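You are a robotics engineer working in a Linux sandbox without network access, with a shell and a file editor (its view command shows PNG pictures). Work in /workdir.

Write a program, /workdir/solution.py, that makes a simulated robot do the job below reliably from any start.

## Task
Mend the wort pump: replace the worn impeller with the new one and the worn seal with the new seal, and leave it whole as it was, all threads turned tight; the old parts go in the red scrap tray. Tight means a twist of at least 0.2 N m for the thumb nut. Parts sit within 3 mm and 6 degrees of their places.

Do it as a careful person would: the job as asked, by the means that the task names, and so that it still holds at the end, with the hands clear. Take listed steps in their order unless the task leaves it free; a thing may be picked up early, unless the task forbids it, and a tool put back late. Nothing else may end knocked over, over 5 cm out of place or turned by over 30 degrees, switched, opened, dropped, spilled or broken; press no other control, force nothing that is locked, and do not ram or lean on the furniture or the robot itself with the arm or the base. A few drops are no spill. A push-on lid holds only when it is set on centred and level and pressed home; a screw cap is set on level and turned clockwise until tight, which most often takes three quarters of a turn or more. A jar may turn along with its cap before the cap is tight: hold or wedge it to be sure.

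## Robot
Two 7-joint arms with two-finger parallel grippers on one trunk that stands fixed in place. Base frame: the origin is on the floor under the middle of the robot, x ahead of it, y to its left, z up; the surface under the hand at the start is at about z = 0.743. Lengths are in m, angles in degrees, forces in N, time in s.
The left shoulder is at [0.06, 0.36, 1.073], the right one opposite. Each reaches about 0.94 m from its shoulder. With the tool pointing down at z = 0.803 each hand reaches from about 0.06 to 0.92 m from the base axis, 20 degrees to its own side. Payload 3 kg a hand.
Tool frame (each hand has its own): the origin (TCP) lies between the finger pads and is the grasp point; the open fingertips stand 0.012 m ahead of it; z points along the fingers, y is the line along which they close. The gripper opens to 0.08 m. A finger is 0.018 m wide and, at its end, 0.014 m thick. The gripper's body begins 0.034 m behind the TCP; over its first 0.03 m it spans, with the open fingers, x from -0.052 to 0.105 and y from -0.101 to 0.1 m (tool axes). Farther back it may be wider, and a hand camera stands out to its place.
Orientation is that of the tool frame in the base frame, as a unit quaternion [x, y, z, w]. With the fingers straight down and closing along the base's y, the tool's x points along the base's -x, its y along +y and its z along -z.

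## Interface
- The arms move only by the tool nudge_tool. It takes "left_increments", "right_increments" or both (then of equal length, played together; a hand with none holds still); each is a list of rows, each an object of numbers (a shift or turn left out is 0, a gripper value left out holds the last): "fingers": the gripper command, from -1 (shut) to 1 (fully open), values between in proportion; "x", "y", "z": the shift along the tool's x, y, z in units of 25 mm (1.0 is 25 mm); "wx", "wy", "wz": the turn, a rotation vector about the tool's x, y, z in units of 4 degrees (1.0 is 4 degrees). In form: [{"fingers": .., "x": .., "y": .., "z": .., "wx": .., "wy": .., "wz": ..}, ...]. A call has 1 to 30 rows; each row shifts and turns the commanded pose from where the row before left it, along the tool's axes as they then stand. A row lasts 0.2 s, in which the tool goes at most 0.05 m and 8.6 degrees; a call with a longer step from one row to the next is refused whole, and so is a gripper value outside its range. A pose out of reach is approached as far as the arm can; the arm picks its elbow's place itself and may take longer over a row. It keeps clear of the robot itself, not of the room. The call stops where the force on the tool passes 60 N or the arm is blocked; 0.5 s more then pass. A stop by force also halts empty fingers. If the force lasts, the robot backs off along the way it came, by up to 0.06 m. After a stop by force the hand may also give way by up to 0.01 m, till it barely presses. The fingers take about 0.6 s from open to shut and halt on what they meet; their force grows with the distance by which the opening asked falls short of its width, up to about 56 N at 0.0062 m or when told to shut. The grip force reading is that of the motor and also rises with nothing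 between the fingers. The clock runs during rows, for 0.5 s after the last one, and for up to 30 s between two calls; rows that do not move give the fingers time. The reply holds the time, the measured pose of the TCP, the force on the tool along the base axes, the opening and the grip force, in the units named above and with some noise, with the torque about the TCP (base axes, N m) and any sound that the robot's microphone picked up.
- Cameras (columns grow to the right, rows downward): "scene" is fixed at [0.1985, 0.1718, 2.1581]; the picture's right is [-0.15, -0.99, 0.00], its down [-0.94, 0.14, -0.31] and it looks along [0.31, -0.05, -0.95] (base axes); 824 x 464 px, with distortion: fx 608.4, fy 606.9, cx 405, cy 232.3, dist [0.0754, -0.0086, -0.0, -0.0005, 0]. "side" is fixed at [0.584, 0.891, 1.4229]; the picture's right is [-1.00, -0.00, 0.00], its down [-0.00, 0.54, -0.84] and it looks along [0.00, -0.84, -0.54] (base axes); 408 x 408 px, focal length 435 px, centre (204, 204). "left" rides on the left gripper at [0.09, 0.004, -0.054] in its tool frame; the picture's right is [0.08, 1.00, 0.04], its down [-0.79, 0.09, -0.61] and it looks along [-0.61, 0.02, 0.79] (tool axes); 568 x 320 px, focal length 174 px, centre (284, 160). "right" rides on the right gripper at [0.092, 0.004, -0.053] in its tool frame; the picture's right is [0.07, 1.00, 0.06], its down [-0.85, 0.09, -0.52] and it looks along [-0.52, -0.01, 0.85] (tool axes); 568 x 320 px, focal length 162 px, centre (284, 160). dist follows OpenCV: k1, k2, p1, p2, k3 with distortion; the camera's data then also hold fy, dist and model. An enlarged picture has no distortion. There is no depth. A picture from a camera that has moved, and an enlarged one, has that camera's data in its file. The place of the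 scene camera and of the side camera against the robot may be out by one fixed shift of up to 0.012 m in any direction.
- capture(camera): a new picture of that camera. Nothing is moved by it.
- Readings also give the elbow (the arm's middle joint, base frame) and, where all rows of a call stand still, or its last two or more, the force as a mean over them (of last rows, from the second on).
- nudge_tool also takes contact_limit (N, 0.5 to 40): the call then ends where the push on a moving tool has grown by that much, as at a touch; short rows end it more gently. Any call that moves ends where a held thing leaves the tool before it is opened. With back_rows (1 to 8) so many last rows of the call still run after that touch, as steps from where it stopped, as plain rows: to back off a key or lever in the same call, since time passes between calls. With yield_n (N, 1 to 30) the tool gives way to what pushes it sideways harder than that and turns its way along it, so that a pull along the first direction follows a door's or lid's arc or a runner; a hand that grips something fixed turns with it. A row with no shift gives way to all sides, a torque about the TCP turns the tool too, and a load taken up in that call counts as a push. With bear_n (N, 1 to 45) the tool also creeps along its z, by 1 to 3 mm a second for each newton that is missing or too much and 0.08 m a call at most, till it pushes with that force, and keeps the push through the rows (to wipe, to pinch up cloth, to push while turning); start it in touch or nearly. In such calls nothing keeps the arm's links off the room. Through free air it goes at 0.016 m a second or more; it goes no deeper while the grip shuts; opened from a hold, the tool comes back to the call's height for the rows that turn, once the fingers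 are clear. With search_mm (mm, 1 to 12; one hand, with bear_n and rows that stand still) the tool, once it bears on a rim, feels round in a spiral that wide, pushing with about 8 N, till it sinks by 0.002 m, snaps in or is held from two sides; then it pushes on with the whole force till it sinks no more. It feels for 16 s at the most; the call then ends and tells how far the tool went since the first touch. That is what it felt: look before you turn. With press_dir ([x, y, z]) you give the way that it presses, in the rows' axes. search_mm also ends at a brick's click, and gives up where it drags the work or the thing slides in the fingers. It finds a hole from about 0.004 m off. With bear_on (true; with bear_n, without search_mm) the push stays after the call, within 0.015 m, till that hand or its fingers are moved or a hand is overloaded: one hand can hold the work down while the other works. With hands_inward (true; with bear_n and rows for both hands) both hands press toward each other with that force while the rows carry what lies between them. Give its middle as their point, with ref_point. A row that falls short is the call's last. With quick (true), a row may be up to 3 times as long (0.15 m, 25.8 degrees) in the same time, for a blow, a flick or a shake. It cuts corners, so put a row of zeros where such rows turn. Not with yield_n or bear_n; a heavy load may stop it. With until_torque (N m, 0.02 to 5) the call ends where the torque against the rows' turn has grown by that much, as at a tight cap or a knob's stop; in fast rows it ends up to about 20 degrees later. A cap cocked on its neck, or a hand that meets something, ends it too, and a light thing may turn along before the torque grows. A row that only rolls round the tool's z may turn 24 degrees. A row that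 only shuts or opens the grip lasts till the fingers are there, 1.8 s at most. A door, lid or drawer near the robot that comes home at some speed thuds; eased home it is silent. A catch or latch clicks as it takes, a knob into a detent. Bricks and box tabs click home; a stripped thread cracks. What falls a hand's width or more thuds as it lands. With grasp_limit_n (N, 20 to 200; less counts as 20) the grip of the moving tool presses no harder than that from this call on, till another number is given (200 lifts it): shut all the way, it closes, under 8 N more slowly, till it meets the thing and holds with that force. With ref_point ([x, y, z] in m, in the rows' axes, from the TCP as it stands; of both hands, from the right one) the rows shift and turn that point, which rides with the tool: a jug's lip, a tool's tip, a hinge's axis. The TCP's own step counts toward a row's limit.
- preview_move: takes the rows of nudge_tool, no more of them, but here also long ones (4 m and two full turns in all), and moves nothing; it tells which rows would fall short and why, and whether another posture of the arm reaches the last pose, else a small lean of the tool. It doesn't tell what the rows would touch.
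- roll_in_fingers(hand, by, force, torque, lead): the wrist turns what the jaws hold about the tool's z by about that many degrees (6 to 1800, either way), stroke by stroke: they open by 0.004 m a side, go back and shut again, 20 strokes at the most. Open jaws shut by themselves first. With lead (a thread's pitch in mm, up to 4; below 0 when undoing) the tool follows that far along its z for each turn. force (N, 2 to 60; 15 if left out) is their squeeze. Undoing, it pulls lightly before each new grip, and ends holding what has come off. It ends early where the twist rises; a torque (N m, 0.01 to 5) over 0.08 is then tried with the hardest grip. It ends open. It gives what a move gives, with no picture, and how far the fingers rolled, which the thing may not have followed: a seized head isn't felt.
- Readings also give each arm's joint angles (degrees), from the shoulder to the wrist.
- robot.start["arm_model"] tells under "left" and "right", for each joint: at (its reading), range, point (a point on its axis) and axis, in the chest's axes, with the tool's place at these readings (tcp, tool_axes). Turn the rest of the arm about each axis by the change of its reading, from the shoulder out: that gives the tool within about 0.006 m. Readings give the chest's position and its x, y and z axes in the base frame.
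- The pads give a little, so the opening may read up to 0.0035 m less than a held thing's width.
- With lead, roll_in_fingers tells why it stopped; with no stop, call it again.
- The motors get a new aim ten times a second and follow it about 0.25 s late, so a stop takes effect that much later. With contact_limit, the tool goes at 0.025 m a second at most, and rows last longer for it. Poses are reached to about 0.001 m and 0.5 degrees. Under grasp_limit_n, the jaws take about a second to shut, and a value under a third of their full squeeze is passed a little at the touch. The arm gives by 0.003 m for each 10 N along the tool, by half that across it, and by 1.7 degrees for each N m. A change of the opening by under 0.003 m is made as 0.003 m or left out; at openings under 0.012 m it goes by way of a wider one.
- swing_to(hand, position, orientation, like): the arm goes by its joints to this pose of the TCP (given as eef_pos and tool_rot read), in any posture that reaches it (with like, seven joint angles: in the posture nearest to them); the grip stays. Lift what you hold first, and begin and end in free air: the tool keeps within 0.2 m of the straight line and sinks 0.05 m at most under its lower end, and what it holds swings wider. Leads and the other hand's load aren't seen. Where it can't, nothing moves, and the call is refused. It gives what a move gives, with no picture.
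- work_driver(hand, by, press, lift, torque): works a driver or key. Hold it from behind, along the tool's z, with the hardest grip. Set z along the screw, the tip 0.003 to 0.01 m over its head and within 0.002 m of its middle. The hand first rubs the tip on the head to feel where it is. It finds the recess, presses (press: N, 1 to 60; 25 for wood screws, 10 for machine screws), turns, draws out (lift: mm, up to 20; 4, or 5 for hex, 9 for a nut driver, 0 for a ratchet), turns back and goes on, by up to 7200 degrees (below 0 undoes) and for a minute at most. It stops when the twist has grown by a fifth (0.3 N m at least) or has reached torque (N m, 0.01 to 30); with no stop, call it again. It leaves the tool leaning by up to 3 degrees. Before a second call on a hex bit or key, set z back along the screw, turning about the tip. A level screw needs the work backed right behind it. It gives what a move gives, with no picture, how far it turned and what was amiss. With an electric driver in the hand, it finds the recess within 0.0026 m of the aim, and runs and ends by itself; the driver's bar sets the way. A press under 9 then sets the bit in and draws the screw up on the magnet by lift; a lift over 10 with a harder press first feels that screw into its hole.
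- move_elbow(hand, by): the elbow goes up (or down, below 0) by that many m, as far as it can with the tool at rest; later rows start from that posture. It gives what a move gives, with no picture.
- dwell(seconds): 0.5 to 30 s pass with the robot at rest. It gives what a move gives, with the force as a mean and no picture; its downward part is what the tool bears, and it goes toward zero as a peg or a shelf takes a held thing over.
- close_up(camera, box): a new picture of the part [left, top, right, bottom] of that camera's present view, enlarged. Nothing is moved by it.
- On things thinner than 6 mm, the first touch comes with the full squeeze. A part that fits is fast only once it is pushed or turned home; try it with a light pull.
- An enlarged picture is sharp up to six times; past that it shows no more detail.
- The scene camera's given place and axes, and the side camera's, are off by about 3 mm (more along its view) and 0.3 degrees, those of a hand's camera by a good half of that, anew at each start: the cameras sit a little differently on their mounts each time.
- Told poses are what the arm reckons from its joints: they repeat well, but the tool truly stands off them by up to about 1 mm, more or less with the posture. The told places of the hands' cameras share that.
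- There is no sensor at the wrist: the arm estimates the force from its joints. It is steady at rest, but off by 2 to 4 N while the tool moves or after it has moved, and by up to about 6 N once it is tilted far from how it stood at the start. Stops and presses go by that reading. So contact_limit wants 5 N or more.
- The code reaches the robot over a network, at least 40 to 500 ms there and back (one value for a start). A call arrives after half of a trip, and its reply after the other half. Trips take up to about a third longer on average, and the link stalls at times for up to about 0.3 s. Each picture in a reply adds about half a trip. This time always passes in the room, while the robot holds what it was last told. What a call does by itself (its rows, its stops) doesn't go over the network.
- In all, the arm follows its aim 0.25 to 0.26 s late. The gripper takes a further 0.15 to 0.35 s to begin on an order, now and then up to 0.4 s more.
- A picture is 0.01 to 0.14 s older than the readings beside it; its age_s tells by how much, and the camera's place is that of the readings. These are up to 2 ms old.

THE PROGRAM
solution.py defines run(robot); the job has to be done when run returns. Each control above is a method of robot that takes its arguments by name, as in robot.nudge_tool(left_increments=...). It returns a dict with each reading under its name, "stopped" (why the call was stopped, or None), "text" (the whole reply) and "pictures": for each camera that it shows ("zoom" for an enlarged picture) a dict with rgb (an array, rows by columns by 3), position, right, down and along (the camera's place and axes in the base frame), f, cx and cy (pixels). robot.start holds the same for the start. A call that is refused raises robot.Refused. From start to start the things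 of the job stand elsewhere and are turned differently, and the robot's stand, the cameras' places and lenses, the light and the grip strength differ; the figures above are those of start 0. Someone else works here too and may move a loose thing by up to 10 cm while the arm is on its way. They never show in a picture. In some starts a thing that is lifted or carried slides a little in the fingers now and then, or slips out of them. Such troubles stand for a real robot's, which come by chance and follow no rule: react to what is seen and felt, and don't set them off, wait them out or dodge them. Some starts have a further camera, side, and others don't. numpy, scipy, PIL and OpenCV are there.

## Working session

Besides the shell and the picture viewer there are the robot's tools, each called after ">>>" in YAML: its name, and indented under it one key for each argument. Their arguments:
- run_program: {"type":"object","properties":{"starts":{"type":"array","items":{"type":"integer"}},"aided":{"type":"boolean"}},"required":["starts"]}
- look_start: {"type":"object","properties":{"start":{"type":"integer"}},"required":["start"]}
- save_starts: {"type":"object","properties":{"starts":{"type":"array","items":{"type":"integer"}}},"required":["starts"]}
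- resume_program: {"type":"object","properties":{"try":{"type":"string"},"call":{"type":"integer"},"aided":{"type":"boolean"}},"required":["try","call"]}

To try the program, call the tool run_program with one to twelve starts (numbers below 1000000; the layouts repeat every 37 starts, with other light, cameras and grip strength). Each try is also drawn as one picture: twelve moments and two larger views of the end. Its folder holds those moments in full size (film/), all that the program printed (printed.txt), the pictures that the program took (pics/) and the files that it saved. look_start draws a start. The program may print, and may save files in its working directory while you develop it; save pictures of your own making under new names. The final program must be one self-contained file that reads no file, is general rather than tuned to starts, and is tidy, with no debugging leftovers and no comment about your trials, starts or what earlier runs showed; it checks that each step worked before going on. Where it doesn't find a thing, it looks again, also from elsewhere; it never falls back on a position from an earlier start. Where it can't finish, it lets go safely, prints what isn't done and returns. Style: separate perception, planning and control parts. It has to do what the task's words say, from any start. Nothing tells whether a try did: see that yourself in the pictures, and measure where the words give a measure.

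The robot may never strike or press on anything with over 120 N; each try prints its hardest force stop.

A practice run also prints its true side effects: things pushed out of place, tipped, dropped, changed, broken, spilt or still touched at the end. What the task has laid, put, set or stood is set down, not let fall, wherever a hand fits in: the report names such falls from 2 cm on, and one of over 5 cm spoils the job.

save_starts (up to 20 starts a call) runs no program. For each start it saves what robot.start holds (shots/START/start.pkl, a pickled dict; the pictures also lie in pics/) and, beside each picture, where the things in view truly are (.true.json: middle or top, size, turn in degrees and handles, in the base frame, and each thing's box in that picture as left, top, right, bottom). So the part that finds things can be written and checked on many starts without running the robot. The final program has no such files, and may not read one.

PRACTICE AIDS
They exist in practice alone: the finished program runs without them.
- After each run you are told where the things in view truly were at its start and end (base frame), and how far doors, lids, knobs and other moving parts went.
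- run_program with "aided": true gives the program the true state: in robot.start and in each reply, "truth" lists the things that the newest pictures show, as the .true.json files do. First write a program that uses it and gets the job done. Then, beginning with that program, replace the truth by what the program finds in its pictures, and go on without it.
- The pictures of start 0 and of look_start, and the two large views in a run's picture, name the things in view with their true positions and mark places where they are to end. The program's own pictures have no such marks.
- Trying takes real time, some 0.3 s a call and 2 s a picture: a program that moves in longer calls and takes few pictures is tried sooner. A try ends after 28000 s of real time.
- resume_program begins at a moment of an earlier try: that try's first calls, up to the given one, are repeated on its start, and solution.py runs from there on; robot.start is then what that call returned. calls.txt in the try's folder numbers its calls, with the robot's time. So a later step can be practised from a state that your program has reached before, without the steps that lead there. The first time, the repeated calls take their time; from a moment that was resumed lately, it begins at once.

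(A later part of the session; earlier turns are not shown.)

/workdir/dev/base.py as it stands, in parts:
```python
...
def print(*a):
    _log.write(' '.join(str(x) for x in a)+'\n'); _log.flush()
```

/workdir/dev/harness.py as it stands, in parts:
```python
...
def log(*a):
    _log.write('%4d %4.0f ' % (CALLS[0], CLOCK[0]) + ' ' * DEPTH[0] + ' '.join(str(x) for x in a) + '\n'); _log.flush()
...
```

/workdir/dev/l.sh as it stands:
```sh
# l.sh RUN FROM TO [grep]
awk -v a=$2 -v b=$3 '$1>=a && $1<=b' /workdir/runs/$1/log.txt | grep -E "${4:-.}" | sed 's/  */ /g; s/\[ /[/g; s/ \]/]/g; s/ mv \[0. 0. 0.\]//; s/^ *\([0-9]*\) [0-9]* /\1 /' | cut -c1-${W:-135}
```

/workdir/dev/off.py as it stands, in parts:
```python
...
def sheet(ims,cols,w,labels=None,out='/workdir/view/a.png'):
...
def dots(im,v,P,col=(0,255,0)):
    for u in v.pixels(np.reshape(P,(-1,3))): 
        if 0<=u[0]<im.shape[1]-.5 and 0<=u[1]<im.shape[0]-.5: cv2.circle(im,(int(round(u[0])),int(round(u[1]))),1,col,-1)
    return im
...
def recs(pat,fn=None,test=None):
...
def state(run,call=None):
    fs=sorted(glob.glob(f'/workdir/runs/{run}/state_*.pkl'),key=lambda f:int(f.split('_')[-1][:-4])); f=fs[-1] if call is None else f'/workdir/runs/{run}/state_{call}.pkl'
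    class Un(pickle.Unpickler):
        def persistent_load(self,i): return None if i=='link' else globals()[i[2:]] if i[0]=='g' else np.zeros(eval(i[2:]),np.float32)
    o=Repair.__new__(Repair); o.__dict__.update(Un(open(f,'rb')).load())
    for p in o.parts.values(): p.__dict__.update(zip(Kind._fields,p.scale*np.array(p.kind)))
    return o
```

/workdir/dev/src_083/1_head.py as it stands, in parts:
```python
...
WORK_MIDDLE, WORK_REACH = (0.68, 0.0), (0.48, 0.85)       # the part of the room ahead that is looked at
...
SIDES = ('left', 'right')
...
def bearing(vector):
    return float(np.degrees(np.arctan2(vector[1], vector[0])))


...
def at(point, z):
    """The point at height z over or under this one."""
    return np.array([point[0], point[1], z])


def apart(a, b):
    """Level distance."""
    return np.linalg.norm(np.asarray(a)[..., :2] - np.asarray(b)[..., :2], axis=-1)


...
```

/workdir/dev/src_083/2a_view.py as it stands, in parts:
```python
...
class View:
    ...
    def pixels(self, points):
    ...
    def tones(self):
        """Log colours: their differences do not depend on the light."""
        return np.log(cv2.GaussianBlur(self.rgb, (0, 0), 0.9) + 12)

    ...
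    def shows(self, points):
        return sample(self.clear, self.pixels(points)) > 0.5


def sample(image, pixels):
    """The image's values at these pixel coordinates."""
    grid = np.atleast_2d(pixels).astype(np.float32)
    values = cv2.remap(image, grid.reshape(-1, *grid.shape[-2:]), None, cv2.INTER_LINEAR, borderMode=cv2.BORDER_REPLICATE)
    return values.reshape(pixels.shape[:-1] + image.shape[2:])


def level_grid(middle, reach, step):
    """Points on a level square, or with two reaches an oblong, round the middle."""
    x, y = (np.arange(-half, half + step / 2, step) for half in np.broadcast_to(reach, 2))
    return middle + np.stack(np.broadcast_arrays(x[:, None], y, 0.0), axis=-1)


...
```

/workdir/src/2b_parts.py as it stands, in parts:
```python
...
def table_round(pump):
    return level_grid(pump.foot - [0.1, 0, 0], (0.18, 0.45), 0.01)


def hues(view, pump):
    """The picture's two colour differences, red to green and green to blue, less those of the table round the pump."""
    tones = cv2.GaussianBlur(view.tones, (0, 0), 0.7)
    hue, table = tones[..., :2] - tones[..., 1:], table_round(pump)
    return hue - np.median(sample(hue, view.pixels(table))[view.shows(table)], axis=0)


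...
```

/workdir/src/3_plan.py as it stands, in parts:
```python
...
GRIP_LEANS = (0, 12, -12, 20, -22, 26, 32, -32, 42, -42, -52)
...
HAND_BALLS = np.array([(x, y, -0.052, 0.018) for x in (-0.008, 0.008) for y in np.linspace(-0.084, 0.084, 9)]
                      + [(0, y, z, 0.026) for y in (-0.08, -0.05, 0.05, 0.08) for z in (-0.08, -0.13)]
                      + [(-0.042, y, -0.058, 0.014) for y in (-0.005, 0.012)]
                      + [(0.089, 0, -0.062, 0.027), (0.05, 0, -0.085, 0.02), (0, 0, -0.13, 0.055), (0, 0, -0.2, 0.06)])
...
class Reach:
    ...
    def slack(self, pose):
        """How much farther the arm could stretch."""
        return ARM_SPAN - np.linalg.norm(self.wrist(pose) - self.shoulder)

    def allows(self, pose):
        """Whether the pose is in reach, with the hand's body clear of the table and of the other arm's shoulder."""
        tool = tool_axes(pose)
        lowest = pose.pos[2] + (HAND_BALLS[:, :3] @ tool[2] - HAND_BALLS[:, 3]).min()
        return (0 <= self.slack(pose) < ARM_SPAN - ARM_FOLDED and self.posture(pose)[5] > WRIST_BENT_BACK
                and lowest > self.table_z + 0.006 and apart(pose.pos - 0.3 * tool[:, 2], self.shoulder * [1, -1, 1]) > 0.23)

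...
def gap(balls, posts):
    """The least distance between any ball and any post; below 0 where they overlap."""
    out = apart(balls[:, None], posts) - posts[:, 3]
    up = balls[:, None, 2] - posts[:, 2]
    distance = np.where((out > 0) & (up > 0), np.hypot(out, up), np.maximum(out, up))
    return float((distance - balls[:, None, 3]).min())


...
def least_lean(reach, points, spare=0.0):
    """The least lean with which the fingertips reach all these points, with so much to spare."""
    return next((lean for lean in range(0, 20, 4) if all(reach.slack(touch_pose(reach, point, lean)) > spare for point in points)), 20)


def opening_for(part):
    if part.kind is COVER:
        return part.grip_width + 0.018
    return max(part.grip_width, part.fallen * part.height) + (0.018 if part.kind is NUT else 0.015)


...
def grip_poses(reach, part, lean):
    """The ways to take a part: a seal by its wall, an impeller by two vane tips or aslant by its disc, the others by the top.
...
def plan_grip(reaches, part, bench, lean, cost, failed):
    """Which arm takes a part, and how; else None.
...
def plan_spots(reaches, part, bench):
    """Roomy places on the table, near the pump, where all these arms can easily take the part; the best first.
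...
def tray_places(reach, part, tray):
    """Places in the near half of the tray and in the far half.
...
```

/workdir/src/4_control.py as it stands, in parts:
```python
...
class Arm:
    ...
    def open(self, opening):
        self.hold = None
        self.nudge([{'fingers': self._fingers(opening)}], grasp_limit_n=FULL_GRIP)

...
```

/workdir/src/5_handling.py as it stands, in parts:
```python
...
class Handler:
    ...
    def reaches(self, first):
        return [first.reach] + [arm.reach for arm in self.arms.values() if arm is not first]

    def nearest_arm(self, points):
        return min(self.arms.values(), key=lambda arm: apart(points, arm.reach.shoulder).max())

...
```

View /workdir/view/a.png

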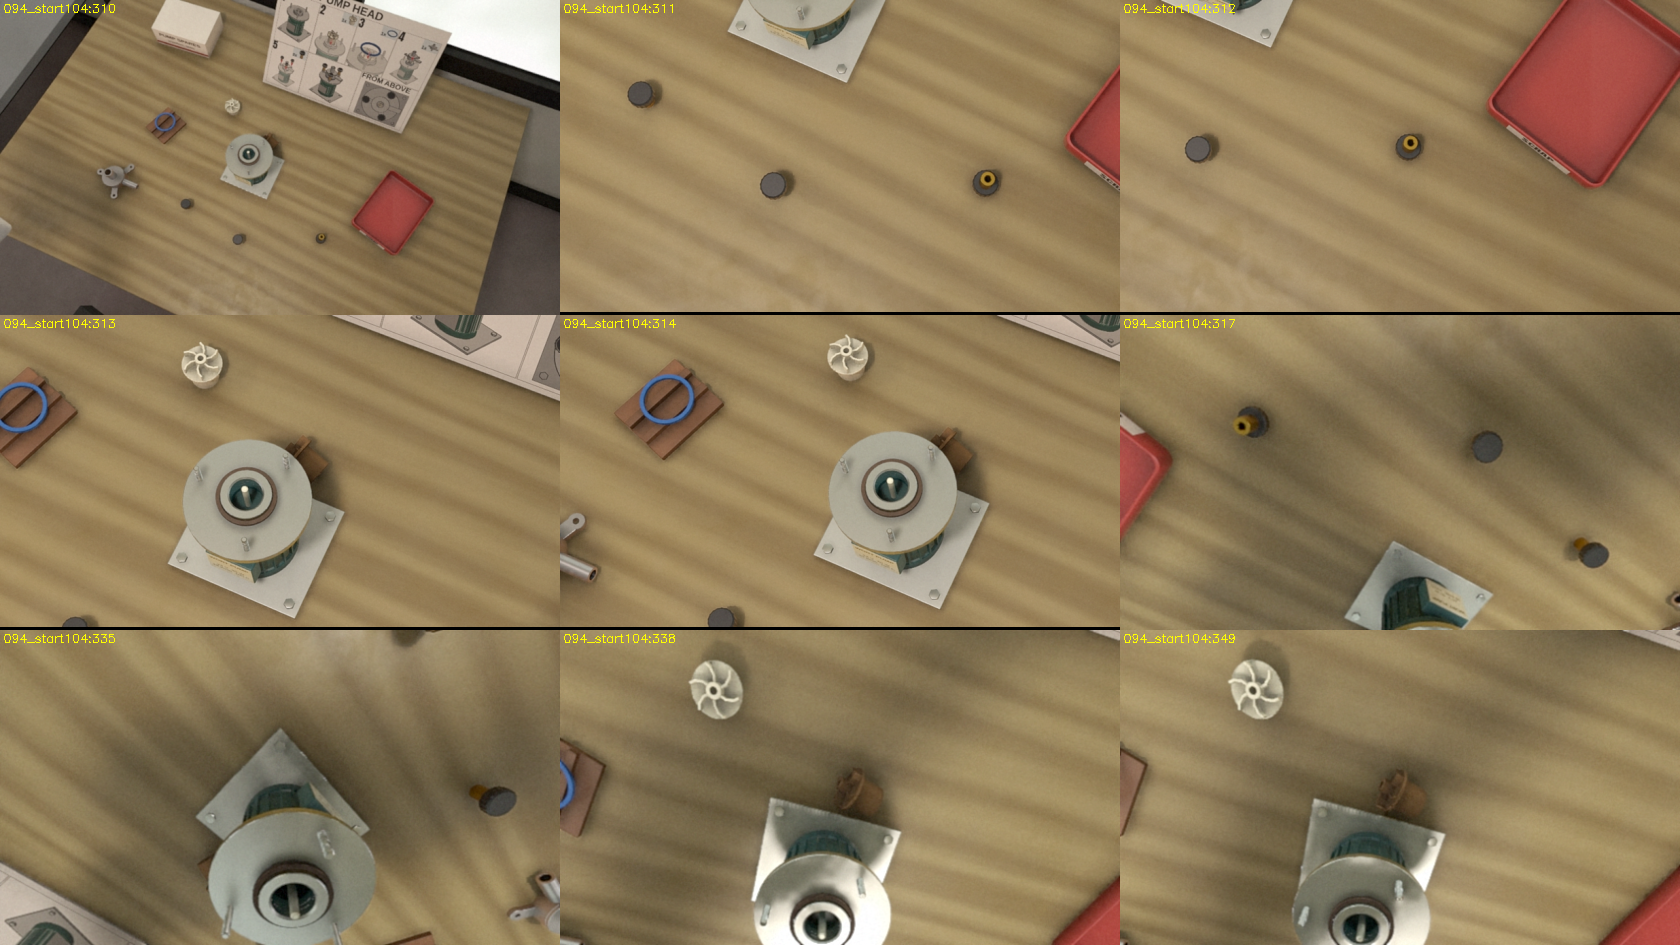

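```bash
cd /workdir; python3 - <<'E'
exec(open('/workdir/dev/off.py').read())
o=state('094_start104',317); h=o.hands; b=h.bench; p=o.parts['worn impeller']
r=next(recs('094_start104',fn=('find_resting',),test=lambda r:r['call']==338 and r['args'][2]==77.5)); s=r['out'][0]
p.top,p.axes=s.top,s.axes; p.fitted=False
print(b.pump.foot,b.pump.scale,p.middle,apart(p.middle,b.pump.foot),bearing(p.axes[:,2]))
posts=b.posts(p)
for side in SIDES:
  reach=h.arms[side].reach
  for lean in GRIP_LEANS:
    out=[]
    for pose in grip_poses(reach,p,lean):
        balls=reach.balls(pose,opening_for(p)); g=[gap(balls[i:i+1],posts) for i in range(len(balls))]; i=int(np.argmin(g))
        out.append(f'{pose.yaw:.0f}:{"ok" if reach.allows(pose) else "--"} s{reach.slack(pose)*1000:.0f} g{min(g)*1000:.0f}#{i}')
    print(side,lean,out)
print(len(HAND_BALLS))
E
sh dev/l.sh 094_start108 240 560 | cut -c1-170 | head -70
```

```text
[0.6776 0.3424 0.7456] 0.9305150631681249 [0.768  0.3469 0.764 ] 0.0905892300824964 84.16350727653852
left 0 ['-96:ok s85 g-58#0', '84:ok s85 g-58#17', '-186:ok s86 g-25#27', '-6:ok s86 g-59#28']
left 12 ['-96:ok s79 g-47#0', '84:ok s87 g-63#17', '-186:ok s42 g-11#27', '-6:ok s123 g-68#28']
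left -12 ['-96:ok s87 g-63#0', '84:ok s79 g-47#17', '-186:ok s123 g-37#27', '-6:ok s42 g-42#28']
left 20 ['-96:ok s73 g-39#0', '84:ok s86 g-66#17', '-186:ok s11 g-1#27', '-6:ok s143 g-64#28']
left -22 ['-96:ok s86 g-67#0', '84:ok s71 g-37#17', '-186:ok s148 g-46#27', '-6:ok s3 g-30#28']
left 26 ['-96:ok s67 g-33#0', '84:ok s85 g-68#17', '-186:-- s-13 g7#27', '-6:ok s155 g-61#28']
left 32 ['-96:-- s61 g-27#0', '84:-- s82 g-64#8', '-186:-- s-37 g12#44', '-6:-- s164 g-65#29']
left -32 ['-96:ok s82 g-64#9', '84:ok s61 g-27#17', '-186:ok s164 g-52#27', '-6:-- s-37 g-22#28']
left 42 ['-96:-- s49 g-20#28', '84:-- s76 g-68#8', '-186:-- s-76 g-7#31', '-6:-- s171 g-64#30']
left -42 ['-96:ok s76 g-68#9', '84:ok s49 g-18#17', '-186:ok s171 g-64#30', '-6:-- s-76 g-12#28']
left -52 ['-96:ok s67 g-61#9', '84:ok s35 g-11#17', '-186:-- s169 g-71#30', '-6:-- s-115 g-33#31']
right 0 ['84:-- s-213 g-58#17', '-6:-- s-204 g-59#28', '174:-- s-204 g-25#27']
right 12 ['84:-- s-183 g-63#17', '-6:-- s-180 g-68#28', '174:-- s-233 g-11#27']
right -12 ['84:-- s-248 g-47#17', '-6:-- s-233 g-42#28', '174:-- s-180 g-37#27']
right 20 ['84:-- s-165 g-66#17', '-6:-- s-166 g-64#28', '174:-- s-253 g-1#27']
right -22 ['84:-- s-280 g-37#17', '-6:-- s-259 g-30#28', '174:-- s-163 g-46#27']
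right 26 ['84:-- s-154 g-68#17', '-6:-- s-157 g-61#28', '174:-- s-269 g7#27']
right 32 ['84:-- s-145 g-64#8', '-6:-- s-149 g-65#29', '174:-- s-285 g12#44']
right -32 ['84:-- s-311 g-27#17', '-6:-- s-285 g-22#28', '174:-- s-149 g-52#27']
right 42 ['84:-- s-133 g-68#8', '-6:-- s-140 g-64#30', '174:-- s-312 g-7#31']
right -42 ['84:-- s-343 g-18#17', '-6:-- s-312 g-12#28', '174:-- s-140 g-64#30']
right -52 ['84:-- s-373 g-11#17', '-6:-- s-338 g-33#31', '174:-- s-134 g-71#30']
32
243 accept True worn impeller [0.708 0.26 0.877] tilt 0/0 ERR [0.2 -0.3 -0.3] dy -7.0 mv [0.1 -0.3 0.] confirm 0.79
248 gauge l y-30 l0 w41.7 worn impeller [0.708 0.26 0.877] tilt 0/0 ERR [0.1 -0.1 -0.3] dy -7.0 sup 0.42
248 grasp True l y-30 l0 w41.7 worn impeller [0.708 0.26 0.877] tilt 0/0 ERR [0.1 -0.1 -0.3] dy -7.0 
249 !SLID worn impeller [0.4 0. 22.1] [0.1 0.2 36.8] tilt 0 0
249 TROUBLE the worn impeller slipped out of the fingers
254 accept True worn impeller [0.708 0.26 0.883] tilt 0/0 ERR [-0.2 -0.3 0.2] dy -4.9 mv [-0.4 -0.2 6.5] look_on_pump 0.92
254 ===== scrap the worn impeller
256 accept True worn impeller [0.708 0.26 0.883] tilt 0/0 ERR [-0.2 0.1 0.2] dy -7.0 mv [0.1 0.4 0.] confirm 0.89
261 gauge l y-30 l0 w42.0 worn impeller [0.708 0.26 0.883] tilt 0/0 ERR [-0.1 0.2 0.2] dy -7.0 sup 0.69
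261 grasp True l y-30 l0 w42.0 worn impeller [0.708 0.26 0.883] tilt 0/0 ERR [-0.1 0.2 0.2] dy -7.0 
271 gauge l y-30 l0 w42.6 worn impeller [0.441 0.229 0.828] tilt 0/0 ERR [0.6 -0. 0.1] dy -7.0 sup 0.39
278 accept True worn impeller [0.439 0.23 0.767] tilt 0/0 ERR [-0.1 0. -0.] dy -7.4 mv [-1.1 0.1 0.] confirm 0.89
281 accept True worn impeller [0.438 0.23 0.767] tilt 0/0 ERR [-0.6 -0. -0.] dy 4.4 mv [-0.5 -0.1 0.] confirm 0.90
286 gauge l y-79 l0 w42.9 worn impeller [0.438 0.23 0.767] tilt 0/0 ERR [-0.6 -0. -0.] dy 4.4 sup 0.47
286 grasp True l y-79 l0 w42.9 worn impeller [0.438 0.23 0.767] tilt 0/0 ERR [-0.6 -0. -0.] dy 4.4 
290 gauge l y-79 l0 w42.9 worn impeller [0.44 0.23 0.827] tilt 0/0 ERR [-0.5 -0.2 0.5] dy 4.4 sup 0.39
297 accept True worn impeller [0.441 0.23 0.767] tilt 0/0 ERR [-0.4 -0.7 -0.] dy 6.9 mv [-0.1 0.1 0.] confirm 0.94
299 accept True worn impeller [0.441 0.23 0.767] tilt 0/0 ERR [-0.3 -0.9 -0.] dy 3.1 mv [0.1 -0.2 0.] confirm 0.93
304 gauge l y-80 l0 w42.9 worn impeller [0.441 0.23 0.767] tilt 0/0 ERR [-0.1 -0.9 -0.] dy 3.1 sup 0.45
304 grasp True l y-80 l0 w42.9 worn impeller [0.441 0.23 0.767] tilt 0/0 ERR [-0.1 -0.9 -0.] dy 3.1 
308 gauge l y-80 l0 w42.9 worn impeller [0.441 0.231 0.827] tilt 0/0 ERR [-0.4 -0.4 0.2] dy 3.1 sup 0.45
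315 accept True worn impeller [0.44 0.23 0.767] tilt 0/0 ERR [-0.8 -0.7 -0.] dy 5.2 mv [-0.4 0.2 0.] confirm 0.87
317 accept True worn impeller [0.441 0.231 0.767] tilt 0/0 ERR [-0.5 -0.5 -0.] dy 5.6 mv [0.3 0.2 0.] confirm 0.91
322 gauge l y-77 l0 w42.9 worn impeller [0.441 0.231 0.767] tilt 0/0 ERR [-0.3 -0.4 -0.] dy 5.6 sup 0.38
322 grasp True l y-77 l0 w42.9 worn impeller [0.441 0.231 0.767] tilt 0/0 ERR [-0.3 -0.4 -0.] dy 5.6 
326 gauge l y-77 l0 w42.9 worn impeller [0.44 0.231 0.827] tilt 0/0 ERR [-0.6 -0.3 -0.] dy 5.6 mv [0. -0.1 0.] sup 0.43
333 accept True worn impeller [0.44 0.23 0.767] tilt 0/0 ERR [0.2 -0.9 -0.] dy 3.4 mv [-0.9 0.3 0.] confirm 0.92
335 accept True worn impeller [0.44 0.23 0.767] tilt 0/0 ERR [0.2 -0.7 -0.] dy 2.7 mv [0. 0.1 0.] confirm 0.91
340 gauge l y-80 l0 w42.9 worn impeller [0.44 0.23 0.767] tilt 0/0 ERR [0.3 -0.7 -0.] dy 2.7 sup 0.50
340 grasp True l y-80 l0 w42.9 worn impeller [0.44 0.23 0.767] tilt 0/0 ERR [0.3 -0.7 -0.] dy 2.7 
344 gauge l y-80 l0 w42.9 worn impeller [0.44 0.23 0.827] tilt 0/0 ERR [-0.7 -0.8 0.2] dy 2.7 sup 0.40
351 accept True worn impeller [0.441 0.23 0.767] tilt 0/0 ERR [-0.5 -0.1 -0.] dy 8.3 mv [-0.3 0. 0.] confirm 0.89
353 accept True worn impeller [0.44 0.23 0.767] tilt 0/0 ERR [-0.5 0. -0.] dy 2.2 mv [-0.1 0.1 0.] confirm 0.92
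358 gauge l y-81 l0 w42.9 worn impeller [0.441 0.23 0.767] tilt 0/0 ERR [-0.1 0.1 -0.] dy 2.2 sup 0.51
358 grasp True l y-81 l0 w42.9 worn impeller [0.441 0.23 0.767] tilt 0/0 ERR [-0.1 0.1 -0.] dy 2.2 
362 gauge l y-81 l0 w42.9 worn impeller [0.44 0.23 0.827] tilt 0/0 ERR [0.2 -0.6 -0.2] dy 2.2 mv [0. -0.1 0.] sup 0.40
369 accept True worn impeller [0.44 0.231 0.767] tilt 0/0 ERR [-0.6 -0.2 -0.] dy 8.0 mv [-0.1 0.7 0.] confirm 0.92
371 accept True worn impeller [0.44 0.23 0.767] tilt 0/0 ERR [-0.8 -0.5 -0.] dy 8.7 mv [-0.2 -0.3 0.] confirm 0.89
376 gauge l y-74 l0 w42.9 worn impeller [0.44 0.23 0.767] tilt 0/0 ERR [-0.7 -0.5 -0.] dy 7.7 sup 0.39
376 grasp True l y-74 l0 w42.9 worn impeller [0.44 0.23 0.767] tilt 0/0 ERR [-0.7 -0.5 -0.] dy 7.7 
380 gauge l y-74 l0 w42.9 worn impeller [0.44 0.23 0.827] tilt 0/0 ERR [-0.6 0.4 0.1] dy 7.7 sup 0.43
387 accept True worn impeller [0.441 0.23 0.767] tilt 0/0 ERR [-0.4 -0.2 -0.] dy 0.4 mv [0.1 0.1 0.] confirm 0.91
389 accept True worn impeller [0.441 0.23 0.767] tilt 0/0 ERR [-0.5 0. -0.] dy -1.2 mv [-0. 0.2 0.] confirm 0.91
394 gauge l y-83 l0 w42.6 worn impeller [0.441 0.23 0.767] tilt 0/0 ERR [-0.1 0.1 -0.] dy -1.2 sup 0.41
394 grasp True l y-83 l0 w42.6 worn impeller [0.441 0.23 0.767] tilt 0/0 ERR [-0.1 0.1 -0.] dy -1.2 
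398 gauge l y-83 l0 w42.6 worn impeller [0.44 0.23 0.827] tilt 0/0 ERR [-0.7 0.3 0.1] dy -1.2 sup 0.48
405 accept True worn impeller [0.441 0.229 0.767] tilt 0/0 ERR [-0.4 -0.6 -0.] dy -1.0 mv [0.2 -0.6 0.] confirm 0.88
407 accept True worn impeller [0.441 0.23 0.767] tilt 0/0 ERR [-0.4 -0.4 -0.] dy 8.3 mv [-0. 0.2 0.] confirm 0.89
412 gauge l y-74 l0 w42.9 worn impeller [0.441 0.23 0.767] tilt 0/0 ERR [-0.5 -0.4 -0.] dy 8.3 sup 0.44
412 grasp True l y-74 l0 w42.9 worn impeller [0.441 0.23 0.767] tilt 0/0 ERR [-0.5 -0.4 -0.] dy 8.3 
416 gauge l y-74 l0 w42.9 worn impeller [0.44 0.23 0.827] tilt 0/0 ERR [-0.8 -0.3 -0.1] dy 8.3 mv [0. -0.1 0.] sup 0.34
423 accept True worn impeller [0.44 0.23 0.767] tilt 0/0 ERR [-0.2 -0.6 -0.] dy 8.2 mv [-0. -0. 0.] confirm 0.89
425 accept True worn impeller [0.44 0.23 0.767] tilt 0/0 ERR [0.1 -1. -0.] dy 6.7 mv [0.3 -0.4 0.] confirm 0.89
430 gauge l y-75 l0 w42.9 worn impeller [0.441 0.23 0.767] tilt 0/0 ERR [-0.3 -0.8 -0.] dy 6.7 sup 0.38
430 grasp True l y-75 l0 w42.9 worn impeller [0.441 0.23 0.767] tilt 0/0 ERR [-0.3 -0.8 -0.] dy 6.7 
434 gauge l y-75 l0 w42.9 worn impeller [0.44 0.23 0.827] tilt 0/0 ERR [-0.1 -0.6 -0.] dy 6.7 sup 0.41
441 accept True worn impeller [0.441 0.23 0.767] tilt 0/0 ERR [-0. -0.8 -0.] dy -2.8 mv [-0.3 0.4 0.] confirm 0.90
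441 TROUBLE the worn impeller did not get into the tray
444 ===== scrap the worn impeller
446 accept True worn impeller [0.441 0.23 0.767] tilt 0/0 ERR [-0.1 -0.8 -0.] dy 5.9 mv [-0.1 -0.1 0.] confirm 0.89
451 gauge l y-76 l0 w42.9 worn impeller [0.441 0.23 0.767] tilt 0/0 ERR [0.1 -0.8 -0.] dy 5.9 sup 0.46
451 grasp True l y-76 l0 w42.9 worn impeller [0.441 0.23 0.767] tilt 0/0 ERR [0.1 -0.8 -0.] dy 5.9 
455 gauge l y-76 l0 w42.9 worn impeller [0.441 0.23 0.827] tilt 0/0 ERR [-0.4 -0.7 0.4] dy 5.9 sup 0.63
462 accept True worn impeller [0.44 0.23 0.767] tilt 0/0 ERR [0.1 0.2 -0.] dy -0.0 mv [-1. 0.1 0.] confirm 0.88
464 accept True worn impeller [0.44 0.23 0.767] tilt 0/0 ERR [0.1 0.3 -0.] dy -1.4 mv [-0.1 0.2 0.] confirm 0.92
469 gauge l y-83 l0 w42.6 worn impeller [0.44 0.23 0.767] tilt 0/0 ERR [-0.8 -0.7 -0.] dy -1.4 sup 0.38
469 grasp True l y-83 l0 w42.6 worn impeller [0.44 0.23 0.767] tilt 0/0 ERR [-0.8 -0.7 -0.] dy -1.4 
473 gauge l y-83 l0 w42.6 worn impeller [0.44 0.23 0.827] tilt 0/0 ERR [0.4 0. 0.7] dy -1.4 sup 0.38
480 accept True worn impeller [0.441 0.23 0.767] tilt 0/0 ERR [-0.5 -0.4 -0.] dy 3.2 mv [-0.1 -0.1 0.] confirm 0.87
482 accept True worn impeller [0.441 0.23 0.767] tilt 0/0 ERR [-0.4 0. -0.] dy 6.6 mv [0.1 0.4 0.] confirm 0.87
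```

```bash
cd /workdir; python3 - <<'E'
exec(open('/workdir/dev/off.py').read())
o=state('094_start104',317); h=o.hands; b=h.bench; p=o.parts['worn impeller']
r=next(recs('094_start104',fn=('find_resting',),test=lambda r:r['call']==338 and r['args'][2]==77.5)); s=r['out'][0]
p.top,p.axes=s.top,s.axes; p.fitted=False
nearest=h.nearest_arm(b.tray.middle); places=tray_places(nearest.reach,p,b.tray); lean=least_lean(nearest.reach,places[:1],0.008)
print(nearest.side,lean,plan_grip(h.reaches(nearest),p,b,lean,None,[]))
o=state('094_start108',444); h=o.hands; b=h.bench; p=o.parts['worn impeller']
nearest=h.nearest_arm(b.tray.middle); places=tray_places(nearest.reach,p,b.tray); lean=least_lean(nearest.reach,places[:1],0.008)
g=plan_grip(h.reaches(nearest),p,b,lean,None,[])
print(nearest.side,lean,g.reach.side,g.pose,g.room,b.pump.foot,[(q.name,q.top.round(3)) for q in b.parts])
posts=b.posts(p)
for side in SIDES:
  reach=h.arms[side].reach
  for lean in GRIP_LEANS[:3]:
    out=[]
    for pose in grip_poses(reach,p,lean)[::1 if lean==0 else 3]:
        balls=reach.balls(pose,opening_for(p)); g=[gap(balls[i:i+1],posts) for i in range(len(balls))]; i=int(np.argmin(g))
        j=int(np.argmin([gap(balls[i:i+1],posts[j:j+1]) for j in range(len(posts))]))
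        out.append(f'{pose.yaw:.0f}:{"ok" if reach.allows(pose) else "--"} s{reach.slack(pose)*1000:.0f} g{min(g)*1000:.0f}#{i}'+(str(posts[j].round(3)) if lean==0 else ''))
    print(side,lean,out)
print(plan_spots([h.arms['left'].reach,h.arms['right'].reach],p,b))
E
```

```text
right 12 None
right 0 left Pose(pos=array([0.441 , 0.2302, 0.7889]), yaw=np.float64(-84.78634349273096), lean=0) 0.007 [0.7082 0.26   0.7461] [('nut 1', array([0.53 , 0.169, 0.786])), ('nut 2', array([0.531, 0.35 , 0.786])), ('nut 3', array([0.666, 0.064, 0.786])), ('cover', array([ 0.531, -0.025,  0.81 ])), ('worn impeller', array([0.441, 0.23 , 0.788])), ('worn seal', array([0.708, 0.26 , 0.881])), ('new impeller', array([0.811, 0.352, 0.788])), ('new seal', array([0.665, 0.497, 0.759]))]
left 0 ['-205:ok s389 g10#77[0.245 0.155 1.017 0.009]', '-145:ok s389 g10#77[0.245 0.155 1.017 0.009]', '-85:ok s389 g10#77[0.245 0.155 1.017 0.009]', '-25:ok s389 g10#77[0.245 0.155 1.017 0.009]', '35:ok s389 g10#77[0.245 0.155 1.017 0.009]']
left 12 ['-205:ok s347 g14#28', '-160:ok s355 g38#17', '-115:ok s381 g32#28', '-70:ok s408 g9#77', '-25:ok s420 g-27#76', '20:ok s413 g-37#76', '65:ok s389 g-24#77']
left -12 ['-205:ok s420 g-27#76', '-160:ok s413 g-37#76', '-115:ok s389 g-24#77', '-70:ok s361 g6#77', '-25:ok s347 g37#77', '20:ok s355 g38#0', '65:ok s381 g35#9']
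right 0 ['-25:ok s94 g-25#78[0.23  0.11  1.031 0.009]', '35:ok s94 g-25#78[0.23  0.11  1.031 0.009]', '95:ok s94 g-25#78[0.23  0.11  1.031 0.009]', '155:ok s94 g-25#78[0.23  0.11  1.031 0.009]', '215:ok s94 g-25#78[0.23  0.11  1.031 0.009]']
right 12 ['-40:ok s86 g-55#78', '5:ok s115 g-60#78', '50:ok s130 g-49#78', '95:ok s122 g-22#78', '140:ok s96 g4#78', '185:ok s66 g10#78', '230:ok s50 g-11#78']
right -12 ['-40:ok s96 g4#78', '5:ok s66 g10#78', '50:ok s50 g-11#78', '95:ok s59 g-37#78', '140:ok s86 g-55#78', '185:ok s115 g-60#78', '230:ok s130 g-49#78']
[array([0.44  , 0.23  , 0.7461]), array([0.59  , 0.11  , 0.7461]), array([0.47  , 0.26  , 0.7461]), array([0.425 , 0.275 , 0.7461]), array([0.44  , 0.11  , 0.7461]), array([0.44  , 0.185 , 0.7461])]
```

```bash
cd /workdir; python3 - <<'E'
exec(open('/workdir/dev/off.py').read())
o=state('094_start108',444); b=o.hands.bench
rs=list(recs('094_start108',fn=('map_table',)))
print(len(rs)); r=rs[-1]; views=r['args'][0]
ims=[]
for v in views:
    im=255*(v.rgb/255)**0.8; im=np.ascontiguousarray(im)
    dots(im,v,np.column_stack([b.clutter[:,:2],np.full(len(b.clutter),b.table_z)]),(255,0,0)); ims.append(im)
sheet(ims,2,824)
c=b.clutter; print(c[c[:,0]<0.4].round(3))
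E
```

```text
2
[[ 0.215  0.455  0.906  0.009]
 [ 0.215  0.47   0.906  0.009]
 [ 0.215  0.485  0.88   0.009]
 [ 0.23   0.065  1.031  0.009]
 [ 0.23   0.08   1.031  0.009]
 [ 0.23   0.095  1.031  0.009]
 [ 0.23   0.11   1.031  0.009]
 [ 0.23   0.125  1.031  0.009]
 [ 0.23   0.14   1.031  0.009]
 [ 0.23   0.155  1.031  0.009]
 [ 0.23   0.17   1.031  0.009]
 [ 0.23   0.185  1.031  0.009]
 [ 0.23   0.2    1.031  0.009]
 [ 0.23   0.215  1.017  0.009]
 [ 0.23   0.23   1.002  0.009]
 [ 0.23   0.245  0.996  0.009]
 [ 0.23   0.26   0.996  0.009]
 [ 0.23   0.275  0.978  0.009]
 [ 0.23   0.29   0.958  0.009]
 [ 0.23   0.305  0.951  0.009]
 [ 0.23   0.32   0.951  0.009]
 [ 0.23   0.335  0.951  0.009]
 [ 0.23   0.35   0.943  0.009]
 [ 0.23   0.365  0.917  0.009]
 [ 0.23   0.38   0.906  0.009]
 [ 0.23   0.395  0.906  0.009]
 [ 0.23   0.41   0.906  0.009]
 [ 0.23   0.425  0.88   0.009]
 [ 0.23   0.455  0.861  0.009]
 [ 0.23   0.47   0.861  0.009]
 [ 0.23   0.485  0.861  0.009]
 [ 0.245 -0.025  0.88   0.009]
 [ 0.245 -0.01   0.917  0.009]
 [ 0.245  0.005  0.958  0.009]
 [ 0.245  0.02   1.002  0.009]
 [ 0.245  0.035  1.031  0.009]
 [ 0.245  0.05   1.031  0.009]
 [ 0.245  0.065  1.017  0.009]
 [ 0.245  0.08   1.002  0.009]
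 [ 0.245  0.095  0.996  0.009]
 [ 0.245  0.11   0.996  0.009]
 [ 0.245  0.125  0.996  0.009]
 [ 0.245  0.14   1.002  0.009]
 [ 0.245  0.155  1.017  0.009]
 [ 0.245  0.17   1.002  0.009]
 [ 0.245  0.185  0.996  0.009]
 [ 0.245  0.2    0.996  0.009]
 [ 0.245  0.215  0.978  0.009]
 [ 0.245  0.23   0.958  0.009]
 [ 0.245  0.245  0.951  0.009]
 [ 0.245  0.26   0.951  0.009]
 [ 0.245  0.275  0.943  0.009]
 [ 0.245  0.29   0.917  0.009]
 [ 0.245  0.305  0.906  0.009]
 [ 0.245  0.32   0.906  0.009]
 [ 0.245  0.335  0.906  0.009]
 [ 0.245  0.35   0.906  0.009]
 [ 0.245  0.365  0.88   0.009]
 [ 0.245  0.38   0.861  0.009]
 [ 0.245  0.395  0.861  0.009]
 [ 0.245  0.41   0.861  0.009]
 [ 0.245  0.425  0.861  0.009]
 [ 0.26  -0.025  0.861  0.009]
 [ 0.26  -0.01   0.906  0.009]
 [ 0.26   0.005  0.951  0.009]
 [ 0.26   0.02   0.996  0.009]
 [ 0.26   0.035  0.996  0.009]
 [ 0.26   0.05   0.996  0.009]
 [ 0.26   0.065  0.978  0.009]
 [ 0.26   0.08   0.958  0.009]
 [ 0.26   0.095  0.951  0.009]
 [ 0.26   0.11   0.951  0.009]
 [ 0.26   0.125  0.951  0.009]
 [ 0.26   0.14   0.958  0.009]
 [ 0.26   0.155  0.978  0.009]
 [ 0.26   0.17   0.958  0.009]
 [ 0.26   0.185  0.951  0.009]
 [ 0.26   0.2    0.951  0.009]
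 [ 0.26   0.215  0.943  0.009]
 [ 0.26   0.23   0.917  0.009]
 [ 0.26   0.245  0.906  0.009]
 [ 0.26   0.26   0.906  0.009]
 [ 0.26   0.275  0.906  0.009]
 [ 0.26   0.29   0.88   0.009]
 [ 0.26   0.305  0.861  0.009]
 [ 0.26   0.32   0.861  0.009]
 [ 0.26   0.335  0.861  0.009]
 [ 0.26   0.35   0.861  0.009]
 [ 0.26   0.365  0.861  0.009]
 [ 0.275 -0.025  0.836  0.009]
 [ 0.275 -0.01   0.906  0.009]
 [ 0.275  0.005  0.943  0.009]
 [ 0.275  0.02   0.951  0.009]
 [ 0.275  0.035  0.951  0.009]
 [ 0.275  0.05   0.951  0.009]
 [ 0.275  0.065  0.943  0.009]
 [ 0.275  0.08   0.917  0.009]
 [ 0.275  0.095  0.906  0.009]
 [ 0.275  0.11   0.906  0.009]
 [ 0.275  0.125  0.906  0.009]
 [ 0.275  0.14   0.917  0.009]
 [ 0.275  0.155  0.943  0.009]
 [ 0.275  0.17   0.917  0.009]
 [ 0.275  0.185  0.906  0.009]
 [ 0.275  0.2    0.906  0.009]
 [ 0.275  0.215  0.906  0.009]
 [ 0.275  0.23   0.88   0.009]
 [ 0.275  0.245  0.861  0.009]
 [ 0.275  0.26   0.861  0.009]
 [ 0.275  0.275  0.861  0.009]
 [ 0.275  0.29   0.861  0.009]
 [ 0.29  -0.19   0.776  0.009]
 [ 0.29  -0.175  0.761  0.009]
 [ 0.29  -0.025  0.821  0.009]
 [ 0.29  -0.01   0.806  0.009]
 [ 0.29   0.005  0.806  0.009]
 [ 0.29   0.02   0.806  0.009]
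 [ 0.29   0.035  0.791  0.009]
 [ 0.29   0.05   0.791  0.009]
 [ 0.29   0.065  0.776  0.009]
 [ 0.29   0.08   0.88   0.009]
 [ 0.29   0.095  0.861  0.009]
 [ 0.29   0.11   0.861  0.009]
 [ 0.29   0.125  0.861  0.009]
 [ 0.29   0.14   0.88   0.009]
 [ 0.29   0.155  0.906  0.009]
 [ 0.29   0.17   0.88   0.009]
 [ 0.29   0.185  0.861  0.009]
 [ 0.29   0.2    0.861  0.009]
 [ 0.29   0.215  0.861  0.009]
 [ 0.29   0.23   0.861  0.009]
 [ 0.305 -0.19   0.776  0.009]
 [ 0.305 -0.175  0.761  0.009]
 [ 0.305 -0.01   0.776  0.009]
 [ 0.305  0.005  0.776  0.009]
 [ 0.305  0.02   0.776  0.009]
 [ 0.305  0.035  0.761  0.009]
 [ 0.305  0.05   0.761  0.009]
 [ 0.305  0.065  0.761  0.009]
 [ 0.305  0.08   0.761  0.009]
 [ 0.305  0.14   0.861  0.009]
 [ 0.305  0.155  0.861  0.009]
 [ 0.305  0.17   0.861  0.009]
 [ 0.32  -0.01   0.761  0.009]
 [ 0.32   0.005  0.761  0.009]]
```

View /workdir/view/a.png

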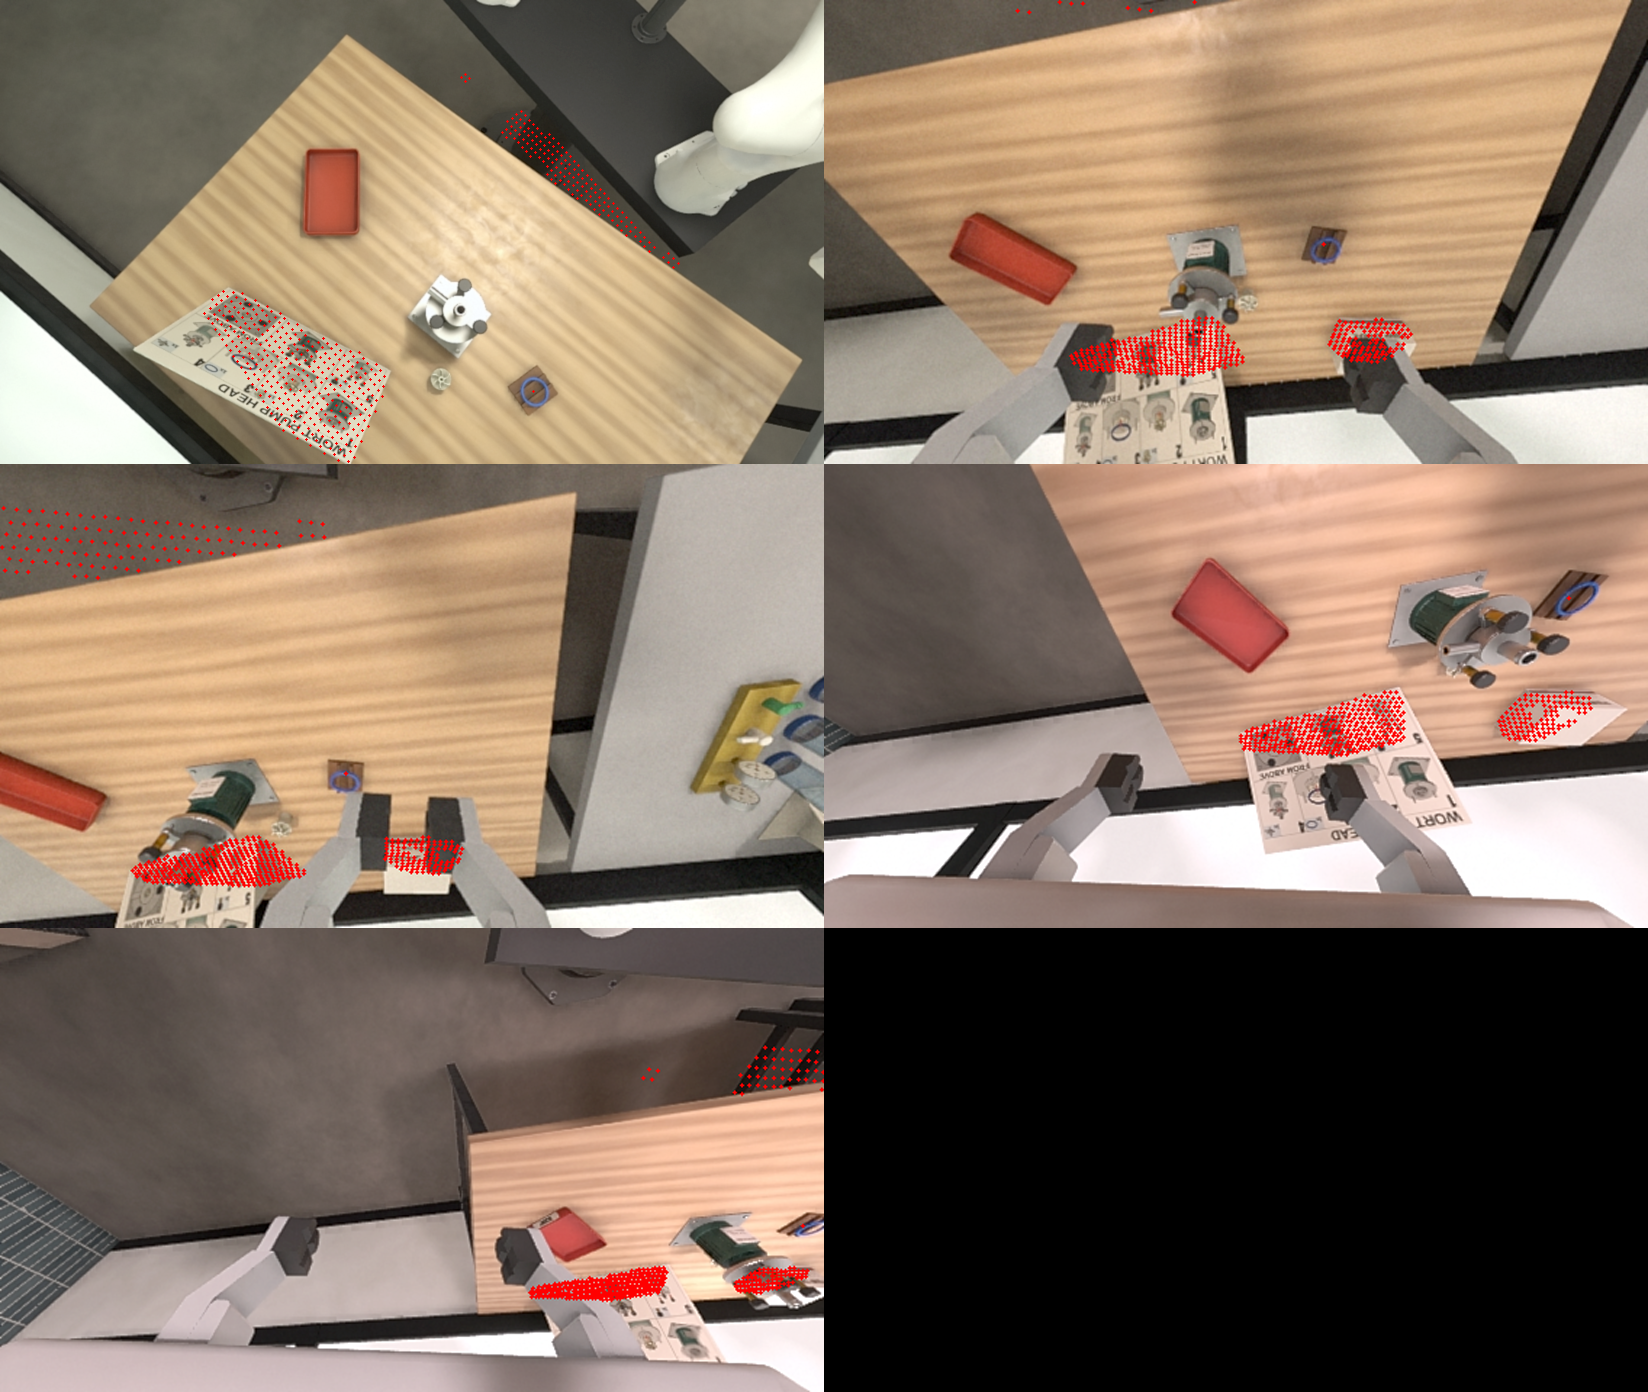

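```bash
cd /workdir; cat > dev/t1.py <<'E'
exec(open('/workdir/dev/off.py').read())
seen={}
for pat in ('07[345]_*','08[25]_*','094_*','06*_*'):
    for r in recs(pat,fn=('map_table',)): seen[r['run']]=r
print(len(seen))
def tables(views,pump,dim):
    step=0.015; grid=level_grid(at(WORK_MIDDLE,pump.foot[2]),WORK_REACH,step); out=[]
    for view in views:
        hue=hues(view,pump); t=table_round(pump)
        light=view.tones[...,0]-np.median(sample(view.tones[...,0],view.pixels(t))[view.shows(t)])
        wood=(np.abs(hue[...,0])<0.11)&(hue.sum(axis=-1)>-0.15)&(view.tones[...,0]>np.log(50))&(light>-dim)
        out.append((view.shows(grid),view.shows(grid)&(sample(ndimage.uniform_filter(wood.astype(np.float32),4),view.pixels(grid))>0.9)))
    return np.array(out)
def hull(m):
    patches,_=ndimage.label(ndimage.binary_opening(m)); bare=patches==np.bincount(patches[patches>0]).argmax()
    t=cv2.fillConvexPoly(np.zeros(bare.shape,np.uint8),cv2.convexHull(np.argwhere(bare.T).astype(np.int32)),1)
    return np.sort(np.array(cv2.minAreaRect(np.argwhere(t).astype(np.float32))[1])*1.5).round().astype(int).tolist()
for run,r in seen.items():
    views,pump,_=r['args']; a=tables(views,pump,9); b=tables(views,pump,0.45)
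    print(r['id'],len(views),hull(a[:,1].any(0)),hull(b[:,1].any(0)),hull(a[:,1].sum(0)>=2),hull(a[:,1].sum(0)>a[:,0].sum(0)/2))
E
python3 dev/t1.py | awk '{printf "%s   ", $0; if (NR%2==0) print ""}'
```

```text
76   073s31/30 5 [91, 132] [90, 131] [91, 131] [90, 131]   
073s33/30 5 [93, 131] [90, 131] [91, 131] [91, 132]   073s35/30 5 [92, 131] [90, 131] [91, 130] [90, 130]   
073s36/32 5 [90, 131] [90, 131] [88, 130] [89, 130]   073s41/32 5 [91, 136] [90, 131] [90, 130] [90, 130]   
073s54/30 5 [92, 132] [89, 131] [90, 131] [90, 132]   073s61/31 5 [94, 142] [90, 131] [84, 140] [90, 132]   
073s64/30 5 [92, 133] [91, 132] [85, 134] [90, 132]   074s41/32 5 [91, 136] [90, 130] [89, 130] [89, 130]   
074s42/30 5 [90, 131] [90, 131] [89, 130] [88, 130]   074s43/30 5 [93, 129] [90, 131] [86, 129] [90, 130]   
074s45/31 5 [92, 132] [90, 131] [90, 128] [90, 131]   074s46/30 5 [92, 131] [91, 131] [90, 130] [90, 130]   
074s47/31 5 [93, 132] [90, 131] [85, 130] [85, 131]   074s48/30 5 [95, 130] [90, 130] [92, 128] [92, 130]   
074s49/31 5 [92, 132] [90, 131] [91, 131] [90, 131]   074s50/30 5 [90, 129] [90, 129] [88, 129] [88, 129]   
074s51/32 5 [93, 138] [89, 131] [86, 131] [89, 131]   074s52/30 5 [96, 132] [91, 131] [89, 132] [91, 131]   
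074s53/30 5 [91, 130] [90, 129] [90, 128] [89, 130]   075s39/31 5 [88, 130] [88, 129] [84, 129] [84, 129]   
075s45/31 5 [92, 132] [90, 131] [90, 128] [90, 131]   075s50/30 5 [90, 129] [90, 129] [88, 129] [88, 129]   
075s55/31 5 [94, 132] [91, 131] [91, 131] [91, 132]   075s56/31 5 [95, 138] [91, 131] [91, 131] [90, 131]   
075s57/31 5 [90, 130] [90, 128] [88, 129] [88, 127]   075s58/30 5 [92, 131] [90, 131] [88, 130] [90, 130]   
075s59/31 5 [91, 132] [90, 131] [90, 131] [89, 131]   075s60/31 5 [85, 129] [85, 129] [86, 129] [86, 129]   
075s62/31 5 [93, 128] [93, 126] [92, 126] [92, 126]   075s67/30 5 [92, 124] [90, 123] [89, 121] [91, 123]   
075s72/30 5 [93, 131] [91, 130] [91, 130] [90, 131]   082s62/31 5 [93, 128] [91, 129] [92, 126] [92, 126]   
082s70/30 5 [94, 132] [90, 131] [91, 130] [92, 130]   082s74/30 5 [90, 129] [90, 129] [88, 129] [88, 129]   
082s75/31 5 [92, 130] [91, 131] [86, 130] [88, 130]   082s76/31 5 [90, 130] [90, 129] [84, 128] [75, 129]   
082s77/30 5 [91, 126] [91, 126] [90, 125] [88, 124]   082s78/32 5 [90, 132] [90, 131] [88, 131] [88, 131]   
082s79/31 5 [92, 133] [91, 131] [90, 131] [90, 130]   082s80/30 5 [91, 130] [90, 130] [90, 128] [90, 129]   
082s81/30 5 [92, 127] [91, 127] [90, 126] [90, 126]   082s82/31 5 [92, 131] [90, 130] [88, 130] [89, 130]   
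082s83/30 5 [91, 131] [90, 131] [90, 131] [90, 131]   085s62/31 5 [93, 128] [91, 129] [92, 126] [92, 126]   
085s84/31 5 [95, 131] [90, 131] [86, 129] [85, 131]   085s85/30 5 [91, 130] [90, 130] [90, 129] [90, 128]   
085s86/33 5 [90, 130] [90, 130] [88, 129] [88, 129]   085s87/30 5 [90, 130] [88, 129] [88, 129] [88, 129]   
085s88/32 5 [90, 131] [89, 130] [88, 131] [88, 131]   085s89/30 5 [92, 131] [90, 131] [89, 130] [90, 131]   
085s90/30 5 [91, 130] [90, 130] [90, 130] [88, 130]   085s91/30 5 [93, 138] [89, 130] [89, 131] [89, 131]   
085s92/31 5 [90, 131] [90, 131] [88, 130] [90, 130]   085s93/31 5 [92, 131] [91, 131] [82, 139] [90, 131]   
085s94/31 5 [92, 130] [88, 129] [88, 129] [88, 129]   094s100/30 5 [88, 129] [88, 127] [88, 128] [87, 128]   
094s101/30 5 [92, 133] [90, 131] [91, 131] [91, 131]   094s102/30 5 [91, 132] [90, 131] [90, 130] [90, 131]   
094s103/30 5 [90, 130] [88, 129] [87, 129] [88, 129]   094s104/30 5 [93, 123] [91, 123] [91, 122] [91, 123]   
094s105/30 5 [92, 132] [91, 131] [87, 135] [90, 131]   094s106/30 5 [93, 133] [90, 131] [90, 131] [92, 132]   
094s108/30 5 [96, 130] [91, 131] [91, 131] [90, 131]   094s95/30 5 [90, 131] [90, 130] [88, 129] [90, 129]   
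094s96/31 5 [90, 131] [89, 130] [88, 129] [79, 130]   094s97/31 5 [87, 130] [85, 130] [85, 130] [86, 130]   
094s98/31 5 [91, 131] [90, 130] [89, 130] [89, 130]   060s2/31 5 [92, 130] [90, 130] [87, 129] [89, 130]   
060s25/31 5 [93, 128] [90, 129] [91, 129] [80, 129]   060s26/30 5 [91, 130] [88, 130] [90, 129] [87, 129]   
060s27/30 5 [91, 132] [90, 131] [91, 131] [91, 133]   060s31/30 5 [91, 132] [90, 131] [91, 131] [91, 131]   
060s33/30 5 [93, 131] [90, 131] [91, 131] [91, 132]   060s35/30 5 [91, 131] [90, 131] [91, 130] [91, 130]   
060s36/32 5 [90, 131] [90, 130] [88, 131] [90, 130]   
```

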